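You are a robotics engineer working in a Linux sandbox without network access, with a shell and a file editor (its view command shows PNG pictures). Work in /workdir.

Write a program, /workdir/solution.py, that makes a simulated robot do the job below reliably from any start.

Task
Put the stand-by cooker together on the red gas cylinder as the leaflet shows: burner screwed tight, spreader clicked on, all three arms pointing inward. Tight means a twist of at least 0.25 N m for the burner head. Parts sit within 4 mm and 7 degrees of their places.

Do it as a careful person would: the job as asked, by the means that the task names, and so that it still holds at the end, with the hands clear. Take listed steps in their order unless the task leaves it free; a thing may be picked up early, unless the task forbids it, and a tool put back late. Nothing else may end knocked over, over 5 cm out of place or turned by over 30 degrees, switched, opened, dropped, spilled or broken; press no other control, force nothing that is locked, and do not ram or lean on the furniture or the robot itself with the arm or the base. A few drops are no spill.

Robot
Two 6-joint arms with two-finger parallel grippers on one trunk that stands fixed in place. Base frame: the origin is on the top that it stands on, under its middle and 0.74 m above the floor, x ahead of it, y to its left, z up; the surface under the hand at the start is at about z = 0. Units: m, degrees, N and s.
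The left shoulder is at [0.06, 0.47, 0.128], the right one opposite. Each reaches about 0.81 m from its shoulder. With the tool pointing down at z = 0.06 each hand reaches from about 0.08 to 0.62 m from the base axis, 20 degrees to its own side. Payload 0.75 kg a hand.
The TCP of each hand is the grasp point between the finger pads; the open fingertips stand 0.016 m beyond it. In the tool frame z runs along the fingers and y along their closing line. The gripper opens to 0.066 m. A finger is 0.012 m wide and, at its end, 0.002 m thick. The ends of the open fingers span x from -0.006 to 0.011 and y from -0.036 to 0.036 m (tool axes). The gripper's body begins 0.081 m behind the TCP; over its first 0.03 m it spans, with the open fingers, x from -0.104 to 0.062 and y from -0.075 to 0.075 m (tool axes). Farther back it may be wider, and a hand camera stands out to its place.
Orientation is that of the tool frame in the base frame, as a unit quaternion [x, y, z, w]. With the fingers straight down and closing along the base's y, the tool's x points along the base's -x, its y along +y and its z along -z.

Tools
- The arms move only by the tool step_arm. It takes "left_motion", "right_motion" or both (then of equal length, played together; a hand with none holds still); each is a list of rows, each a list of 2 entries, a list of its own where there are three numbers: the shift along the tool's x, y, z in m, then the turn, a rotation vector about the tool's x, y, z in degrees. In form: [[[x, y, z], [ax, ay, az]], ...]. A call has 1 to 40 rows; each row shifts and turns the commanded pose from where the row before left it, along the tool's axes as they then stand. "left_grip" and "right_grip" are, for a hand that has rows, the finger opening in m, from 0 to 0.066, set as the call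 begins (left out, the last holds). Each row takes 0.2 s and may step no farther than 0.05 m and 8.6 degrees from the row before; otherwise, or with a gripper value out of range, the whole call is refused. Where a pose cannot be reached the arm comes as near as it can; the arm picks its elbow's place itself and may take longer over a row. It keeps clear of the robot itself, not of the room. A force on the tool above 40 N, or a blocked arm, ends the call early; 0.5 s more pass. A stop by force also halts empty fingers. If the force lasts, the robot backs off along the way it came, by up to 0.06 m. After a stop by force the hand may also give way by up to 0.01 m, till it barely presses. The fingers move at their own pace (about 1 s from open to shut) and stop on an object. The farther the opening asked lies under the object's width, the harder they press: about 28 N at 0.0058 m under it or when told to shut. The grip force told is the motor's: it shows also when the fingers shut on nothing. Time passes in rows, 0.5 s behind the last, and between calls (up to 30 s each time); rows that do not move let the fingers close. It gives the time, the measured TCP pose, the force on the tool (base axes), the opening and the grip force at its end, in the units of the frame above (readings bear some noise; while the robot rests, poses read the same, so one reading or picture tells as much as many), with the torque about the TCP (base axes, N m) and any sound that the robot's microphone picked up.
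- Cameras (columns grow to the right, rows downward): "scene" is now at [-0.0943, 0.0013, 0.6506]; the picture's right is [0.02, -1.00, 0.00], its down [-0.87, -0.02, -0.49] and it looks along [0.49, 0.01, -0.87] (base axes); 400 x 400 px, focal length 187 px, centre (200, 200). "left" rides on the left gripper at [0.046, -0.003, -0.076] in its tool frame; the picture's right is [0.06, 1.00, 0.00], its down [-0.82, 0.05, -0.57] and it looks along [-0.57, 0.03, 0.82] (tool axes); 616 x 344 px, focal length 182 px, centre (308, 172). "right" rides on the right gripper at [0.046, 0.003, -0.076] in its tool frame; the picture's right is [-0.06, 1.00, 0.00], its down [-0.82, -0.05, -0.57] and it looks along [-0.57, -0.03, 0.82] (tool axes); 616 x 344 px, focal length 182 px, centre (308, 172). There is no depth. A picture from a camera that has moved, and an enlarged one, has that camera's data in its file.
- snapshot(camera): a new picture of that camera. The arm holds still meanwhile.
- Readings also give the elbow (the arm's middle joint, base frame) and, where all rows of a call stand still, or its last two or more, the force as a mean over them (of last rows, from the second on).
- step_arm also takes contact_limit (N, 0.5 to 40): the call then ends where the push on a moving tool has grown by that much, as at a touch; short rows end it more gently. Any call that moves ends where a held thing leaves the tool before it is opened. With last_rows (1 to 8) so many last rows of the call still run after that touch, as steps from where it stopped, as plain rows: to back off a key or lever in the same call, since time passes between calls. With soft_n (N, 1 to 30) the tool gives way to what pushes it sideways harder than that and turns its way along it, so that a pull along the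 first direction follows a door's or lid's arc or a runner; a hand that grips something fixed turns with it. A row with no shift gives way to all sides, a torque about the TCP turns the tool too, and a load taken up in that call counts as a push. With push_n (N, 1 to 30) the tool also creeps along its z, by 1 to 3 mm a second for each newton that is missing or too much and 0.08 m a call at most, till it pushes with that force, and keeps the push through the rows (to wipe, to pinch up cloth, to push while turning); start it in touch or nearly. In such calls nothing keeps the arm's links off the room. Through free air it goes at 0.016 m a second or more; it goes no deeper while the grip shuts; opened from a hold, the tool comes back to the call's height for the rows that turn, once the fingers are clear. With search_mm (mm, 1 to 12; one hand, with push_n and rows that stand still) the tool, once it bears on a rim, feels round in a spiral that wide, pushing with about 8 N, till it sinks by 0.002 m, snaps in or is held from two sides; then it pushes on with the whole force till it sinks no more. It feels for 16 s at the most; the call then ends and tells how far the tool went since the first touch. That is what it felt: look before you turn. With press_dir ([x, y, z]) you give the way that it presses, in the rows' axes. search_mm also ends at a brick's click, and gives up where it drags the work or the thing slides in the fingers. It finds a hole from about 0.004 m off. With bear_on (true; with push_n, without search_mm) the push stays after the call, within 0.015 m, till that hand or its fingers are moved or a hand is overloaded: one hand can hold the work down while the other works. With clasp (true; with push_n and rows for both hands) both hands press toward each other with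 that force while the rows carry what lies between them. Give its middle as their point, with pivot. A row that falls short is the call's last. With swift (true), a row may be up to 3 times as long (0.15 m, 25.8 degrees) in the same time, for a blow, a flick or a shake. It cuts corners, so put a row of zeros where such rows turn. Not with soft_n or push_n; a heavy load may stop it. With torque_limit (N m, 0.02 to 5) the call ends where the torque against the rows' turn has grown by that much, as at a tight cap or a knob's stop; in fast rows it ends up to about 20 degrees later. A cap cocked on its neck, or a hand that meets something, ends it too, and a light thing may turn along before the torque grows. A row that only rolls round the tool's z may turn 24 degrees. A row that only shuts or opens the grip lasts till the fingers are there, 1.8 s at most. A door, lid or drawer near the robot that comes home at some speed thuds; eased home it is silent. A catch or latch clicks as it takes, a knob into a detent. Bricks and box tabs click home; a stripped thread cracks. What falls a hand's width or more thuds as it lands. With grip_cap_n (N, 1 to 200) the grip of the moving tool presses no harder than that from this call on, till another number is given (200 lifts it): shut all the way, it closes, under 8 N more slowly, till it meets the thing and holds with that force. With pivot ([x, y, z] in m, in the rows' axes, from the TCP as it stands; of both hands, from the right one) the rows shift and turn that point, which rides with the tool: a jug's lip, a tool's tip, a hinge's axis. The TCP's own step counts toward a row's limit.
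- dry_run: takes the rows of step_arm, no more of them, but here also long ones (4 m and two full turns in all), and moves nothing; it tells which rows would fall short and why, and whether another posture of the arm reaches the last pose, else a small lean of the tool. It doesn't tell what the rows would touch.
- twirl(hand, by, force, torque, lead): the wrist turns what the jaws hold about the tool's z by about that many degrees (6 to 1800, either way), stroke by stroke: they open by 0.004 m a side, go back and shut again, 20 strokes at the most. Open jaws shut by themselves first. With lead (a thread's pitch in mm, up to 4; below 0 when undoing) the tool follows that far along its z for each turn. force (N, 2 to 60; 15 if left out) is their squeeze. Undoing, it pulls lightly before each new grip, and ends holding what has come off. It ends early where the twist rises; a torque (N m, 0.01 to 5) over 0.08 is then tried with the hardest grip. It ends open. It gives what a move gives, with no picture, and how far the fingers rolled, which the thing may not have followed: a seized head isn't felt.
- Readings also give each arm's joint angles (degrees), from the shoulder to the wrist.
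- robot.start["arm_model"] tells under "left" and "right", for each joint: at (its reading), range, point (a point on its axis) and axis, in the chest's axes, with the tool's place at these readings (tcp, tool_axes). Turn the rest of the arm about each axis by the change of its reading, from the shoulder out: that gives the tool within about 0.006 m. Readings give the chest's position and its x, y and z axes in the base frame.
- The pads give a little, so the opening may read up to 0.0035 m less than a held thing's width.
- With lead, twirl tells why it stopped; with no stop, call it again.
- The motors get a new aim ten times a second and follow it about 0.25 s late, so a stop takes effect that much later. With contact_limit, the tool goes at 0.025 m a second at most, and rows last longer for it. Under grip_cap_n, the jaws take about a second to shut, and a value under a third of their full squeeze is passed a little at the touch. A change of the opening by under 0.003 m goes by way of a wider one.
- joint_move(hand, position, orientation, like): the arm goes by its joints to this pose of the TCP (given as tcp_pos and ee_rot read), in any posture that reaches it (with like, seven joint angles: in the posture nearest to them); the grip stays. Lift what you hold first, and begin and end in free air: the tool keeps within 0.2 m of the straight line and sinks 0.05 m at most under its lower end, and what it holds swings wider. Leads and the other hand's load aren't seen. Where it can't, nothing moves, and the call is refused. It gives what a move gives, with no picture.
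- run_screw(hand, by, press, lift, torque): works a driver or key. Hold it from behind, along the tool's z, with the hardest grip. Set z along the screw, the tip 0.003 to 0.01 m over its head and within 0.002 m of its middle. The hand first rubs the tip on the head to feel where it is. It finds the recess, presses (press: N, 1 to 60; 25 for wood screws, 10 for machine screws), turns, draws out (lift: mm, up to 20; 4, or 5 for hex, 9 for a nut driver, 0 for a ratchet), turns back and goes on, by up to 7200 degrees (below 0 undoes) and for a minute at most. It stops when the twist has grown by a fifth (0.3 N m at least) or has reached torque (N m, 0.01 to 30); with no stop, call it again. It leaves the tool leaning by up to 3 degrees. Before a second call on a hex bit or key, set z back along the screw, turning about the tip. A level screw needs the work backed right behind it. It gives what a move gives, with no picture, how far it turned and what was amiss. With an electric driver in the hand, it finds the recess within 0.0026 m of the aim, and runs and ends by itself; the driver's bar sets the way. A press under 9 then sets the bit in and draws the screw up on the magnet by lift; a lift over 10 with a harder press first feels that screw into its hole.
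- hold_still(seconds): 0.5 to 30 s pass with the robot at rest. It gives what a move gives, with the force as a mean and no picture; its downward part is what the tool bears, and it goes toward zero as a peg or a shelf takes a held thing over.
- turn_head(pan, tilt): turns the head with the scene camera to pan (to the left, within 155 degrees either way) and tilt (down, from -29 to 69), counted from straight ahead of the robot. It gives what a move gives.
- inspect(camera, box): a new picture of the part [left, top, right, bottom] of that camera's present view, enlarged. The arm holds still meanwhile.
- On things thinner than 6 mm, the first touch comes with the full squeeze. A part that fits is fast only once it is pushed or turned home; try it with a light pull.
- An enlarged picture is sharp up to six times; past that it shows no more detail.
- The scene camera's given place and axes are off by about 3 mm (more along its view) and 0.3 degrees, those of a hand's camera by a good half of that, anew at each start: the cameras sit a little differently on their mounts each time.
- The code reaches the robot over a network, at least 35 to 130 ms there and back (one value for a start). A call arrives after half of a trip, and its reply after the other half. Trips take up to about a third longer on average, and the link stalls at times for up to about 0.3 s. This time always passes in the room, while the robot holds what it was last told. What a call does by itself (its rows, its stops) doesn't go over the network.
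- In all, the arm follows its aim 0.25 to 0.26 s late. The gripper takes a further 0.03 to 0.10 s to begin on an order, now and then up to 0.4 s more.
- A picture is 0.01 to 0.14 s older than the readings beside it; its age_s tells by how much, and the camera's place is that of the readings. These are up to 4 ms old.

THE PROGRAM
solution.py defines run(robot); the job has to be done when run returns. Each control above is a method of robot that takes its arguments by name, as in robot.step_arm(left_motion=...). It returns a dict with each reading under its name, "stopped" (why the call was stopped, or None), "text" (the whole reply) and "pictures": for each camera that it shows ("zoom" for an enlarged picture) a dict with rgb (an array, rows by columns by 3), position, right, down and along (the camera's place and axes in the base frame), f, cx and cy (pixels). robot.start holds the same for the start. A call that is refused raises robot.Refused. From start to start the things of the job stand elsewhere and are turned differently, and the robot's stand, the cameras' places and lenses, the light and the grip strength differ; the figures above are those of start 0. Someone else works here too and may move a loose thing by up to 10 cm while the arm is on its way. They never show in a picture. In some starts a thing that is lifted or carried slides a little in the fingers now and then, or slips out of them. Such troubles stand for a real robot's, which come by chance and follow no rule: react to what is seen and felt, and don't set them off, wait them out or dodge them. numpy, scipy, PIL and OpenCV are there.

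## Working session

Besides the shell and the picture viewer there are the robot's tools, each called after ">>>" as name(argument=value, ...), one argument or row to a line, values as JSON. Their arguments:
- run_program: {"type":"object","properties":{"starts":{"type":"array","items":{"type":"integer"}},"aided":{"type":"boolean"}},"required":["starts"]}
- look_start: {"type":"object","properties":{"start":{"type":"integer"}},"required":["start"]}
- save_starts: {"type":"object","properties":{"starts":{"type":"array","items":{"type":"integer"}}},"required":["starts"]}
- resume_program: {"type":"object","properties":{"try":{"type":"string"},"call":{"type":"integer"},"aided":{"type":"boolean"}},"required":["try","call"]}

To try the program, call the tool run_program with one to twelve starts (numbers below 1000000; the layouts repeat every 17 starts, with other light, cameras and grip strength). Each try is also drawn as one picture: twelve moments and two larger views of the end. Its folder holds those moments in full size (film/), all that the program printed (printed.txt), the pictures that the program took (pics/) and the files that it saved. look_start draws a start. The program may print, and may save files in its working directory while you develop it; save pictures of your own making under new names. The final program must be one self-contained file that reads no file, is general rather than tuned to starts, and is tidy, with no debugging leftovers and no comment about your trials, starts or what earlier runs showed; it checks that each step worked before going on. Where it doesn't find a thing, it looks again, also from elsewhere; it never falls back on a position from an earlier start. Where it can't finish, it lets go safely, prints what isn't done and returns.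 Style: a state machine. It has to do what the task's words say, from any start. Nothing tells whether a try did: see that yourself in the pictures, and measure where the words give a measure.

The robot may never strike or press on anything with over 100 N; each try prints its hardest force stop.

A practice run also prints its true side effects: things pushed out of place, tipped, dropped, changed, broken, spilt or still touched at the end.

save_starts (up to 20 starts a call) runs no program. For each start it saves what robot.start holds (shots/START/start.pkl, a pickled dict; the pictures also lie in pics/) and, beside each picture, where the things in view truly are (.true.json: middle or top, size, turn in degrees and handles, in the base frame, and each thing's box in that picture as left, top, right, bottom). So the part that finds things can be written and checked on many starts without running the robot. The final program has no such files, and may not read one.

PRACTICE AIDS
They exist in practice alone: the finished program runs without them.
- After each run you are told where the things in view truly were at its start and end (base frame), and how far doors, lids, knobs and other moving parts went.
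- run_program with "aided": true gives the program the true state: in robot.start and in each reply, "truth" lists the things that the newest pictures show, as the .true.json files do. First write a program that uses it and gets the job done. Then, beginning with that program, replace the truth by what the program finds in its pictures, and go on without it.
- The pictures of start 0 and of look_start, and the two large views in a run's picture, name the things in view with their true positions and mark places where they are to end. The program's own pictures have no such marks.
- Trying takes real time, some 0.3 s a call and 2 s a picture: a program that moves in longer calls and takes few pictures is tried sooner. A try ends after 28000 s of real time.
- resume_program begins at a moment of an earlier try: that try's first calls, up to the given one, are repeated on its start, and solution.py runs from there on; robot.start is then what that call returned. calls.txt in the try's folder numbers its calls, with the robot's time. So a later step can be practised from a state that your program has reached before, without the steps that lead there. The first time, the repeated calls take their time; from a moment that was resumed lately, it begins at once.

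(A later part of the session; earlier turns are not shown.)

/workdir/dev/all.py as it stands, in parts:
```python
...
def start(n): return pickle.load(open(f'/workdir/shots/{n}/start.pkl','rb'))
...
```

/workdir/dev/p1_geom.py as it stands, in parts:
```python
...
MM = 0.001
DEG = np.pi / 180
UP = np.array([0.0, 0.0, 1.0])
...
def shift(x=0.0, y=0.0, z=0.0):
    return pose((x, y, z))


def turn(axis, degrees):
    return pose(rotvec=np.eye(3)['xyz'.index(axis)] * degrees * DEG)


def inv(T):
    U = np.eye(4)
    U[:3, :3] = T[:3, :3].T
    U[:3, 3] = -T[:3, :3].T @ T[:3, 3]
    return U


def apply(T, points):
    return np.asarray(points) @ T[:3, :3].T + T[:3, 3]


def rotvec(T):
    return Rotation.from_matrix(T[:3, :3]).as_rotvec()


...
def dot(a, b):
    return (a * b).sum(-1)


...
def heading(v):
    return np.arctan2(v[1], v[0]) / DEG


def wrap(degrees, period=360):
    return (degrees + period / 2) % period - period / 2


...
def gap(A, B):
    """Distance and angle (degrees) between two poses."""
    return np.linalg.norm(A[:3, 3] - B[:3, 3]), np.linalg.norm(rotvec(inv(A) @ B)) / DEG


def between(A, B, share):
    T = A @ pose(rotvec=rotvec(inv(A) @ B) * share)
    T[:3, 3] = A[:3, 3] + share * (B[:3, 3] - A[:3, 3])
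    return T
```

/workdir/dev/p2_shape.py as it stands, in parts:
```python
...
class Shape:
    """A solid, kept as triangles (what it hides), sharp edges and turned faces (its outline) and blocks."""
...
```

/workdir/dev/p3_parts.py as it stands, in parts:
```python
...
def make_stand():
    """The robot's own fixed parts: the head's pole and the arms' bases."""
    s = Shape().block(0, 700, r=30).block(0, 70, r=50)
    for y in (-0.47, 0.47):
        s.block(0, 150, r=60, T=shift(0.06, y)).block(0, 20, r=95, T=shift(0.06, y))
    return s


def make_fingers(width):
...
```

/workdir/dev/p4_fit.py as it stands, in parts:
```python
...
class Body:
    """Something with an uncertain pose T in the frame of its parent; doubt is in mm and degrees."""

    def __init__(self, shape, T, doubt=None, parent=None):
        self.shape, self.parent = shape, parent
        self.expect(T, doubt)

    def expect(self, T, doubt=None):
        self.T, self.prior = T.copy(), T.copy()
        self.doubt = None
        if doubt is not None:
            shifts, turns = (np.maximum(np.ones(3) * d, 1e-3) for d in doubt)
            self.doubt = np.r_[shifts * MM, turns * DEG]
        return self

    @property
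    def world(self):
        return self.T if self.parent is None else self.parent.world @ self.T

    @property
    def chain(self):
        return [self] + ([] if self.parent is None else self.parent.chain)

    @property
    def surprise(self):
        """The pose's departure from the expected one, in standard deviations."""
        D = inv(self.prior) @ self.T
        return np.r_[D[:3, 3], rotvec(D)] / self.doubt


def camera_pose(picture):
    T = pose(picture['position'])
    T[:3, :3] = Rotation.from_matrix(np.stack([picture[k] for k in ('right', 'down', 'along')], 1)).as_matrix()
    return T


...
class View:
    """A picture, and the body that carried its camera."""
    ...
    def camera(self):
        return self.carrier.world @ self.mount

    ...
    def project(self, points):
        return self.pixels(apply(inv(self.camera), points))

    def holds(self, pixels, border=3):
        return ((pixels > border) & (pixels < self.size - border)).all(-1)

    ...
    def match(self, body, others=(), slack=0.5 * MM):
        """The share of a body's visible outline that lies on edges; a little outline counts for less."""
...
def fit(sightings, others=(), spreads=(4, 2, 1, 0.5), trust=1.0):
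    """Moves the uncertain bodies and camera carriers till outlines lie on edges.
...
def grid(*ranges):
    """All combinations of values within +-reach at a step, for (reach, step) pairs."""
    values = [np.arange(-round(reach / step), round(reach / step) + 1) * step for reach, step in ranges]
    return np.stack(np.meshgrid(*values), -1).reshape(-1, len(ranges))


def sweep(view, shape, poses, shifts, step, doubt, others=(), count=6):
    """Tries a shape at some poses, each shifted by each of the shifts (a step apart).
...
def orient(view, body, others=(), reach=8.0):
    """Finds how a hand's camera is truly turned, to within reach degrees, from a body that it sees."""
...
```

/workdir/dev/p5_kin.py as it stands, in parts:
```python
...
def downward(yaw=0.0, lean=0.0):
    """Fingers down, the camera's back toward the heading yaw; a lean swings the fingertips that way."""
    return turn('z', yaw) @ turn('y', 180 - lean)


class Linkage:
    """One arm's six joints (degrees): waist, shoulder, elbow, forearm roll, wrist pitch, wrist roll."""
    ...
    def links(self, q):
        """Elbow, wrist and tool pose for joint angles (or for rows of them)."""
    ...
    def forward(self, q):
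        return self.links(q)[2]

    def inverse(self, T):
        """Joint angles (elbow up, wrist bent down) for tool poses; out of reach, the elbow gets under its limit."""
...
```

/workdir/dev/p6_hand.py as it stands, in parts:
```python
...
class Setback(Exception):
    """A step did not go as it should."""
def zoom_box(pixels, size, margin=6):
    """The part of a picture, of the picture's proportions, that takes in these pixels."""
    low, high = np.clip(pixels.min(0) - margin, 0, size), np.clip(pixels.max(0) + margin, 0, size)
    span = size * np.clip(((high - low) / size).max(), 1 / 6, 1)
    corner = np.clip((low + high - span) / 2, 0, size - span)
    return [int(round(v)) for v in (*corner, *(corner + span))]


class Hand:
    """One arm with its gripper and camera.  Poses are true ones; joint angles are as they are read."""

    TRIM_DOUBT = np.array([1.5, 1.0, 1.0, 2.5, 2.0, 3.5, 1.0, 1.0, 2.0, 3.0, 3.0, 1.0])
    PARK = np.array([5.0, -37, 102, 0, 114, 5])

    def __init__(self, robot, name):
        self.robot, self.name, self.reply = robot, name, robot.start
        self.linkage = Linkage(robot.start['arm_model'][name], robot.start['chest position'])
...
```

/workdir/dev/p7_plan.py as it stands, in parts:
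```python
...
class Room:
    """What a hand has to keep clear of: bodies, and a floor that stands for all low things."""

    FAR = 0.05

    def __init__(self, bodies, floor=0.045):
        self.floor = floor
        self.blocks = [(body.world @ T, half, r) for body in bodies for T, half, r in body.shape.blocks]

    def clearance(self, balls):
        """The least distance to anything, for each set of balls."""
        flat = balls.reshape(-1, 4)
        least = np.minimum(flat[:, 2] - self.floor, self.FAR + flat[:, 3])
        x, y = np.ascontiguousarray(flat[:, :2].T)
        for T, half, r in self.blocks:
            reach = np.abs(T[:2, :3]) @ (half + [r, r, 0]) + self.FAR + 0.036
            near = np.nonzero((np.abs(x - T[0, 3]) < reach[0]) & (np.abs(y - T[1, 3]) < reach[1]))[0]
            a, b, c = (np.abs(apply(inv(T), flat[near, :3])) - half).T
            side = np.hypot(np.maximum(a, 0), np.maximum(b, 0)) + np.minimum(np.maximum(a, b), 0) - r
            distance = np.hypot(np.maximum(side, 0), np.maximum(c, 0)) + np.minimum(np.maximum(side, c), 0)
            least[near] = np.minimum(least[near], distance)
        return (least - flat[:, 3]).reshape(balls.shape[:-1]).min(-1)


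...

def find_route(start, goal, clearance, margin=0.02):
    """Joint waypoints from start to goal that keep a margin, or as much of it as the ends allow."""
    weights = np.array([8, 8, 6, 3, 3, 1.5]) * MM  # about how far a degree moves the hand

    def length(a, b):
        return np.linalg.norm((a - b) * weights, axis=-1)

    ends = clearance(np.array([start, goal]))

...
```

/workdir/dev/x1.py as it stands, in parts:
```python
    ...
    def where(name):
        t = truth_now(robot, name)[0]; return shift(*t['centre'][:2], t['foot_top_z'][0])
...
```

```bash
cd /workdir/dev; python3 - <<'EOF'
s=open('p6_hand.py').read()
a=s.index('class Hand:')
s=s[:a]+'''class HeadCamera:
    """The camera on the pole."""

    def __init__(self, robot):
        self.robot, self.body, self.whole = robot, Body(None, np.eye(4)), None

    def face(self, pan, tilt):
        self.robot.turn_head(pan=pan, tilt=tilt)
        picture = self.robot.snapshot(camera='scene')['pictures']['scene']
        self.whole = View(picture, self.body, camera_pose(picture))

    def view(self, points):
        box = zoom_box(self.whole.project(points), self.whole.size)
        picture = self.robot.inspect(camera='scene', box=box)['pictures']['zoom']
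        return View(picture, self.body, camera_pose(picture))


class Hand:
    """One arm with its gripper and camera.  Poses are true ones; joint angles are as they are read."""

    TRIM_DOUBT = np.array([1.5, 1.0, 1.0, 2.5, 2.0, 3.5, 1.0, 1.0, 2.0, 8.0, 8.0, 1.5])
    PARK = np.array([5.0, -37, 102, 0, 114, 5])
    STUCK = 0.06  # a joint isn't asked to move by fewer degrees

    def __init__(self, robot, name):
        self.robot, self.name, self.reply = robot, name, robot.start
        self.linkage = Linkage(robot.start['arm_model'][name], robot.start['chest position'])
        self.trim = np.zeros(12)  # joint offsets (degrees), shifts of tool and base (mm)
        self.lags = np.outer([-1, 1], [0.13, 0.8, 0.4, 0.3, 0.25, 0.2])  # aim less reading, going down and up
        self.aim, self.adrift, self.parked = self.reading, True, False
        self.picture = robot.start['pictures'][name]
        self.mount = self.read_mount = inv(self.reading) @ camera_pose(self.picture)
        self.body = Body(None, self.pose)

    def value(self, key):
        return self.reply[f'{self.name}_{key}']

    @property
    def reading(self):
        return pose(self.value('tcp_pos'), Rotation.from_quat(self.value('ee_rot')).as_rotvec())

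    @property
    def joints(self):
        return self.linkage.inverse(self.reading)

    @property
    def pose(self):
        return self.pose_at(self.joints)

    @property
    def twist(self):
        """The torque with which the wrist turns what it holds."""
        return -np.dot(self.value('moment'), self.pose[:3, 2])

    def pose_at(self, q, trim=None):
        trim = self.trim if trim is None else trim
        return pose(trim[9:] * MM) @ self.linkage.forward(q + trim[:6]) @ pose(trim[6:9] * MM)

    def joints_for(self, T):
        return self.linkage.inverse(pose(-self.trim[9:] * MM) @ T @ pose(-self.trim[6:9] * MM)) - self.trim[:6]

    def balls_at(self, q, balls):
        """Where the forearm and some balls that ride on the tool are, for rows of joint angles."""
        elbow, wrist, T = self.linkage.links(q + self.trim[:6])
        riders = (balls[:, :3] + self.trim[6:9] * MM) @ np.swapaxes(T[..., :3, :3], -1, -2) + T[..., None, :3, 3]
        forearm = wrist[..., None, :] + np.linspace(0.12, 1, 7)[:, None] * (elbow - wrist)[..., None, :]
        centres = np.concatenate([riders, forearm], -2) + self.trim[9:] * MM
        radii = np.broadcast_to(np.r_[balls[:, 3], np.full(7, 0.036)][:, None], centres.shape[:-1] + (1,))
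        return np.concatenate([centres, radii], -1)

    # ---- seeing

    def view(self, points=None):
        """A new picture, enlarged round the points if some are given."""
        if points is None:
            picture = self.robot.snapshot(camera=self.name)['pictures'][self.name]
        else:
            whole = View(self.picture, self.body, self.mount)
            box = zoom_box(whole.project(points), whole.size)
            picture = self.robot.inspect(camera=self.name, box=box)['pictures']['zoom']
        self.body.shape = make_fingers(self.value('width'))
        return View(picture, self.body, self.mount)

    def calibrate(self, looks, body):
        """Learns how the hand truly stands from (view, joint angles) pairs that show a body and the open fingers.

        Gives the worst miss (mm) that remains."""
        fingers = Body(self.body.shape, np.eye(4), (2, 0.1))
        for view, _ in looks:
            view.carrier, view.mount = Body(None, np.eye(4)), self.read_mount
        fit([(view, fingers) for view, _ in looks], spreads=(3, 2, 1.5, 1, 0.5, 0.3))
        self.mount = inv(fingers.T) @ self.read_mount
        fixes, centre = [], apply(body.T, body.shape.middle)

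        def misses(trim):
            errors = [self.pose_at(q, trim) @ inv(T) for q, T in fixes]
            return np.array([np.r_[(apply(E, centre) - centre) / MM, rotvec(E) / DEG / 0.3] for E in errors])

        for view, q in looks:
            view.carrier, view.mount = Body(fingers.shape, self.pose_at(q), (10, 4)), self.mount
            if orient(view, body, [view.carrier]) > 0.45:
                fixes.append((q, view.carrier.T))
                self.trim = least_squares(lambda t: np.r_[t / self.TRIM_DOUBT, misses(t).ravel()], self.trim).x
        self.body.T = self.pose
        return np.abs(misses(self.trim)).max() if len(fixes) > 2 else np.inf

    # ---- moving

    def call(self, control, **arguments):
        self.reply = getattr(self.robot, control)(**arguments)
        self.body.T = self.pose
        return self.reply['stopped']

    def play(self, aims, grip=None, **options):
        """Commands these poses, a row each; tells why the arm stopped early, if it did."""
        rows = []
        for T in aims:
            count = int(max(np.array(gap(self.aim, T)) / (0.048, 8.4))) + 1
            for k in range(count):
                D = inv(self.aim) @ between(self.aim, T, 1 / (count - k))
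                rows.append([D[:3, 3].tolist(), (rotvec(D) / DEG).tolist()])
                self.aim = self.aim @ D
        if grip is not None:
            options[f'{self.name}_grip'] = grip
        for first in range(0, len(rows), 40):
            stopped = self.call('step_arm', **{f'{self.name}_motion': rows[first:first + 40]}, **options)
            if stopped or 'push_n' in options:
                self.aim, self.adrift = self.reading, True
                return stopped
        return None

    def rest(self, rows=3, **options):
        return self.play([self.aim] * rows, **options)

    def grip(self, width):
        self.rest(1, grip=width)
        return self.value('width')

    def resync(self):
        """Sets the commanded pose outright, as it isn't known exactly after a touch."""
        self.call('joint_move', hand=self.name, position=self.aim[:3, 3].tolist(), like=list(self.value('joint angles')),
                  orientation=Rotation.from_matrix(self.aim[:3, :3]).as_quat().tolist())
        self.adrift = False

    def glide(self, route, stride, pause=1, learn=False, **options):
        """Moves evenly along joint waypoints, leading each joint by the lag that its friction causes."""
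        before = self.joints
        route = np.array([before, *route])
        fine = np.vstack([before, *(np.linspace(a, b, 21)[1:] for a, b in zip(route, route[1:]))])
        tools = self.linkage.forward(fine)
        turned = Rotation.from_matrix(np.swapaxes(tools[:-1, :3, :3], 1, 2) @ tools[1:, :3, :3]).magnitude() / DEG
        shifted = np.linalg.norm(np.diff(tools[:, :3, 3], axis=0), axis=1)
        effort = np.r_[0, np.cumsum(np.maximum(shifted / stride, turned / 7.0) + 1e-9)]
        count = int(np.ceil(effort[-1])) + 1
        paces = np.cumsum(np.r_[0.5, np.ones(count - 2), 0.5]) * effort[-1] / (count - 1)
        aims, stuck, way = [], before, np.zeros(6)
        for q in np.array([np.interp(paces, effort, column) for column in fine.T]).T:
            moves = np.abs(q - stuck) > self.STUCK
            way, stuck = np.where(moves, np.sign(q - stuck), way), np.where(moves, q, stuck)
            aims.append(self.linkage.forward(q + self.lags.mean(0) + way * (self.lags[1] - self.lags[0]) / 2))
        self.parked = False
        stopped = self.play(aims + aims[-1:] * pause, **options)
        if learn and not stopped:
            after, goal = self.joints, route[-1]
            for j in np.nonzero(way)[0]:
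                side, moved = int(way[j] > 0), abs(after[j] - before[j]) > 0.05
                change = goal[j] - after[j] if moved else way[j] * np.clip(abs(goal[j] - after[j]), 0.06, 0.2)
                self.lags[side, j] = np.clip(self.lags[side, j] + 0.8 * np.clip(change, -0.6, 0.6), -1.8, 1.8)
        return stopped

    def follow(self, route, stride=0.035, pause=3, **options):
        stopped = self.glide(route, stride, pause, **options)
        if stopped:
            raise Setback(f'the {self.name} hand was stopped: {stopped}')

    def straight(self, T):
        """Joint waypoints that take the tool straight to a pose."""
        return self.joints_for(np.array([between(self.pose, T, share) for share in np.linspace(0, 1, 5)[1:]]))

    def line(self, T, stride=0.008, **options):
        self.follow(self.straight(T), stride, **options)

    def slopes(self, point):
        """How far a degree of each joint moves a point of the tool."""
        q = self.joints
        return (self.pose_at(q + 0.1 * np.eye(6)) - self.pose_at(q))[:, :3] @ np.r_[point, 1] / 0.1

    def centre(self, point, target, within, tries=6):
        """Brings a point of the tool over a target, mostly by the joints that stick the least."""
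        for _ in range(tries):
            miss = target - apply(self.pose, point)
            level = abs(miss[2]) < 1.5 * MM
            if level and np.linalg.norm(miss[:2]) < within:
                return
            ease, axes = ([1, 0, 0.1, 0.8, 1.5, 0], 2) if level else ([1, 0.5, 0.1, 0.8, 1.5, 0], 3)
            change = ease * (np.linalg.pinv(self.slopes(point).T[:axes] * ease, 0.02) @ miss[:axes])
            self.follow([self.joints + change], 0.004, pause=2, learn=True)

    def dip(self, point, depth):
        """Lowers a point of the tool by the shoulder alone, so that no other joint breaks loose."""
        first = self.linkage.inverse(self.aim)
        last = first.copy()
        last[1] = self.joints[1] - depth / self.slopes(point)[1, 2] + self.lags[1, 1]
        stopped = self.play(self.linkage.forward(np.vstack([np.linspace(first, last, 6)[1:], last, last])))
        if stopped:
            raise Setback(f'the {self.name} hand was stopped: {stopped}')


'''
open('p6_hand.py','w').write(s)
s=open('p7_plan.py').read()
s=s.replace('''    """What a hand has to keep clear of: bodies, and a floor that stands for all low things."""

    FAR = 0.05

    def __init__(self, bodies, floor=0.045):
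        self.floor = floor''','''    """What a hand has to keep clear of: bodies, and a floor that stands for all low things.

    Bare points (the fingers, what they hold) may be given a lower floor than balls."""

    FAR, FLOOR = 0.05, 0.045

    def __init__(self, bodies, floor=FLOOR):
        self.floor = floor''')
s=s.replace("least = np.minimum(flat[:, 2] - self.floor, self.FAR + flat[:, 3])","least = np.minimum(flat[:, 2] - np.where(flat[:, 3] > 0, self.FLOOR, self.floor), self.FAR + flat[:, 3])")
s=s.replace('''def find_route(''','''def crowding(clearance, wanted=0.016):
    """The cost of working so near to other things."""
    return np.where(clearance > 2.5 * MM, (np.maximum(wanted - clearance, 0) / 0.006) ** 2, np.inf)


def find_route(''')
open('p7_plan.py','w').write(s+'\n\n')
EOF
cat > p8_scene.py <<'EOF'
# ---------------------------------------------------------------------------- the things of the job

def spun(T, step, span=360):
    return [turn('z', a) @ T for a in range(0, span, step)]


def around(reach, step, rise=0.0):
    """Shifts across the table, and up and down by a rise."""
    return grid((reach, step), (reach, step), (rise, rise or 1))


class Thing(Body):
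    """Something to be found.  rests are the poses in which it may stand or lie at the origin,
    sway is how far (degrees) it may be turned from them, and sure is the likeness that proves it."""

    name, make, rests, sway, sure, step = '', None, [np.eye(4)], (0.3, 0.3, 3), 0.5, 0.005

    def __init__(self, T=np.eye(4), parent=None):
        super().__init__(type(self).make(), T, parent=parent)
        self.known = False

    @property
    def resting(self):
        """The pose to be expected, without the lean and height that a hand's errors lend it."""
        top = apply(self.T, [0, 0, 0.14])
        return shift(*top[:2]) @ turn('z', heading(self.T[:3, 0]))


class Leaflet(Thing):
    name, make, sway, step = 'leaflet', make_leaflet, (0.2, 1, 2), 0.01
    rests = [turn('z', a) for a in range(-15, 16, 3)]


class Cylinder(Thing):
    name, make, rests, sure = 'cylinder', make_cylinder, spun(np.eye(4), 5, 120), 0.52


class Holder(Thing):
    name, make, rests, sure = 'arm holder', make_holder, spun(np.eye(4), 6), 0.58


class Part(Thing):
    """Something to be mounted.  grasps are (cost, tool pose) pairs; widths is the range of the grip's reading.

    entry, release and seat are the heights of its foot over the cylinder's bottom where it meets
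    what takes it, where it is let go and where it ends."""

    spins, stand_off, lift, step = spun(np.eye(4), 10), 0.05, 0.06, 0.004
    grasps, opening, widths, parting, entry, release, seat = [], 0.066, (0, 0), 0.066, 0, 0, 0

    @property
    def resting(self):
        return self.world


class Shield(Part):
    name, make, sway, sure = 'wind shield', make_shield, (1, 1, 0), 0.48
    grasps = [((lean / 20) ** 2, shift(-0.055, 0, 0.028) @ downward(90, lean) @ shift(z=-0.008)) for lean in range(-30, 31, 10)]
    opening, widths, parting = 0.026, (0.0008, 0.006), 0.018
    entry, release, seat = 0.178, 0.160, 0.158


class Head(Part):
    name, make, sway, sure = 'burner head', make_head, (5, 5, 0), 0.47
    rests = [shift(z=0.002)] + spun(shift(z=0.026) @ turn('y', 73) @ shift(z=-0.039), 12)
    grasps = [((lean / 30) ** 2, shift(z=0.047) @ downward(0, lean) @ shift(z=-0.005)) for lean in range(-60, 61, 10)]
    widths = (0.046, 0.054)
    entry, release, seat = 0.178, 0.166, 0.160


class Spreader(Part):
    name, make, rests, sway, sure, step = 'flame spreader', make_spreader, [shift(z=0.004)], (8, 8, 0), 0.55, 0.003
    grasps = [((lean / 20) ** 2, shift(z=0.009) @ downward(0, lean) @ shift(z=-0.0095)) for lean in range(-30, 31, 10)]
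    opening, widths, parting = 0.062, (0.037, 0.046), 0.056
    entry, release, seat = 0.2235, 0.2165, 0.2165


class Arm(Part):
    name, make, sway, sure = 'pot support arm', make_arm, (1.5, 1.5, 3), 0.6
    rests = [T for side in (-90, 90) for T in spun(shift(z=0.004) @ turn('x', side) @ shift(z=-0.07), 8)]
    spins, stand_off = [np.eye(4)], 0.078
    grasps = [((height - 0.06) / 0.012 + cost + (lean / 45) ** 2, shift(z=height) @ downward(yaw, lean))
              for height in (0.06, 0.066, 0.072)
              for cost, yaw, leans in ((0, 0, (0, 10, 20, 30, 40)), (1, -90, (35, 42, 50, 57)), (1, 90, (35, 42, 50, 57)))
              for lean in leans]
    opening, widths, parting = 0.028, (0.005, 0.0115), 0.018
    entry, release, seat = 0.158, 0.135, 0.128


SOCKETS = [turn('z', 120 * k) @ shift(0.075) @ turn('z', 180) for k in range(3)]


class Lost(Setback):
    """A thing is not where it was."""

    def __init__(self, thing):
        super().__init__(f'the {thing.name} is not where it was')
        self.thing = thing


class Scene:
    """Where the things are, and the looks that tell."""

    TILES = [np.array(list(itertools.product((0.03, 0.62), ys, (0, 0.05)))) for ys in ((0.04, 0.5), (-0.33, 0.14))]

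    def __init__(self):
        self.stand = Body(make_stand(), np.eye(4))
        self.leaflet, self.cylinder, self.holder = Leaflet(), Cylinder(), Holder()
        self.shield, self.head, self.spreader = Shield(), Head(), Spreader()
        self.arms = [Arm(shift(0, y, 0.015) @ turn('y', 1), self.holder) for y in (-0.055, 0, 0.055)]
        self.things = [self.leaflet, self.cylinder, self.holder, self.shield, self.head, self.spreader, *self.arms]

    def family(self, thing):
        """A thing and what sits on it."""
        return [other for other in self.things if thing in other.chain]

    def others(self, thing=None):
        """The known things that are neither this one, nor on it, nor in a hand."""
        return [other for other in self.things if thing not in other.chain and getattr(other.chain[-1], 'known', False)]

    def room(self, without=None, floor=Room.FLOOR):
        return Room([self.stand, *self.others(without)], floor)

    def whole(self, thing):
        """The shape of a thing together with what sits on it."""
        shape = Shape(thing.shape.hue)
        for member in self.family(thing):
            shape.add(member.shape, inv(thing.world) @ member.world)
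        return shape

    def spot(self, thing, camera, views):
        """Seeks a thing all over the table in some views, and proves it in an enlarged one."""
        shape, others, doubt = self.whole(thing), [camera.body, *self.others(thing)], ((4, 4, 0), thing.sway)
        places = grid((0.34, thing.step), (0.45, thing.step), (0, 1)) + [0.35, 0.08, 0]
        if thing is self.leaflet:
            views, places = [camera.whole], places[np.abs(places[:, 1] - 0.05) < 0.3]
        probes = np.c_[places + 0.015 * UP, np.zeros(len(places))][:, None]
        places = places[self.room(thing, floor=-1).clearance(probes) > 0.012]
        guesses = [guess for view in views for guess in sweep(view, shape, thing.rests, places, thing.step, doubt, others)]
        tried = []
        for likeness, guess in sorted(guesses, key=lambda guess: -guess[0]):
            middle = apply(guess.T, shape.middle)
            if likeness < 0.55 * thing.sure or len(tried) == 3 or any(np.linalg.norm(middle - t) < 0.02 for t in tried):
                continue
            tried.append(middle)
            if thing is not self.leaflet:
                view = camera.view(margin(apply(guess.T, shape.corners), 0.015))
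                rests = [pose((middle - apply(T, shape.middle)) * [1, 1, 0]) @ T for T in thing.rests]
                likeness, guess = best(sweep(view, shape, rests, around(0.02, 0.002), 0.0025, doubt, others))
            if likeness > thing.sure:
                if thing is self.cylinder and hasattr(thing, 'seen'):
                    off = heading(guess.T[:3, 0]) - heading(thing.T[:3, 0])
                    guess.T = guess.T @ turn('z', wrap(off, 120) - off)
                thing.expect(guess.T)
                thing.known = True
                return True
        return False

    def sight(self, hand, thing, reach=0.018):
        """Finds a thing again with a hand's camera, near where it was; gives the view."""
        shape, others = self.whole(thing), [hand.body, *self.in_hand(hand), *self.others(thing)]
        view = hand.view(margin(apply(thing.world, shape.corners), reach))
        likeness, guess = best(sweep(view, shape, [thing.resting], around(reach, 0.002, 0.004), 0.002, (3, thing.sway), others, 3))
        if likeness < 0.8 * thing.sure:
            raise Lost(thing)
        thing.place(guess.T)
        return view

    def in_hand(self, hand):
        return [thing for thing in self.things if thing.parent is hand.body]

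    def refine(self, views, doubts, spreads=(1.5, 1, 0.5, 0.3)):
        """Fits things, with what sits on them, to views from one place; gives each one's match."""
        members = list(dict.fromkeys(member for thing in doubts for member in self.family(thing)))
        others = [views[0].carrier, *members, *self.others()]
        for thing, doubt in doubts.items():
            thing.expect(thing.T, doubt)
        fit([(view, member) for view in views for member in members], others, spreads, trust=0.15)
        for thing in doubts:
            thing.expect(thing.T)
        return [max(view.match(thing, others) for view in views) for thing in doubts]

    def seek(self, view, part, poses, shifts, doubt):
        """Fits a part that may have shifted from its known pose; gives its match."""
        others = [view.carrier, *self.others(part)]
        stayed = Body(part.shape, part.world, doubt)
        fit([(view, stayed)], others, (1.5, 1, 0.5, 0.3), trust=0.15)
        guesses = [guess for _, guess in sweep(view, part.shape, poses, shifts, 0.001, doubt, others, 3)]
        found = max([stayed, *guesses], key=lambda body: view.match(body, others) + 0.06 * (body is stayed))
        part.place(found.T)
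        return view.match(found, others)


def margin(points, width):
    """Points that take in some others with a margin."""
    return np.vstack([points[::5] + width * way for way in (*np.eye(3), *-np.eye(3))])


def best(results):
    return results[0] if results else (0.0, None)


EOF
python3 - <<'EOF'
s=open('/workdir/dev/p4_fit.py').read()
s=s.replace('''    @property
    def world(self):''','''    def place(self, T, parent=...):
        """Puts the body at a pose in the base frame, if told so with a new parent."""
        if parent is not ...:
            self.parent = parent
        self.expect(T if self.parent is None else inv(self.parent.world) @ T)

    @property
    def world(self):''')
open('/workdir/dev/p4_fit.py','w').write(s)
EOF
```

```text
(no output)
```

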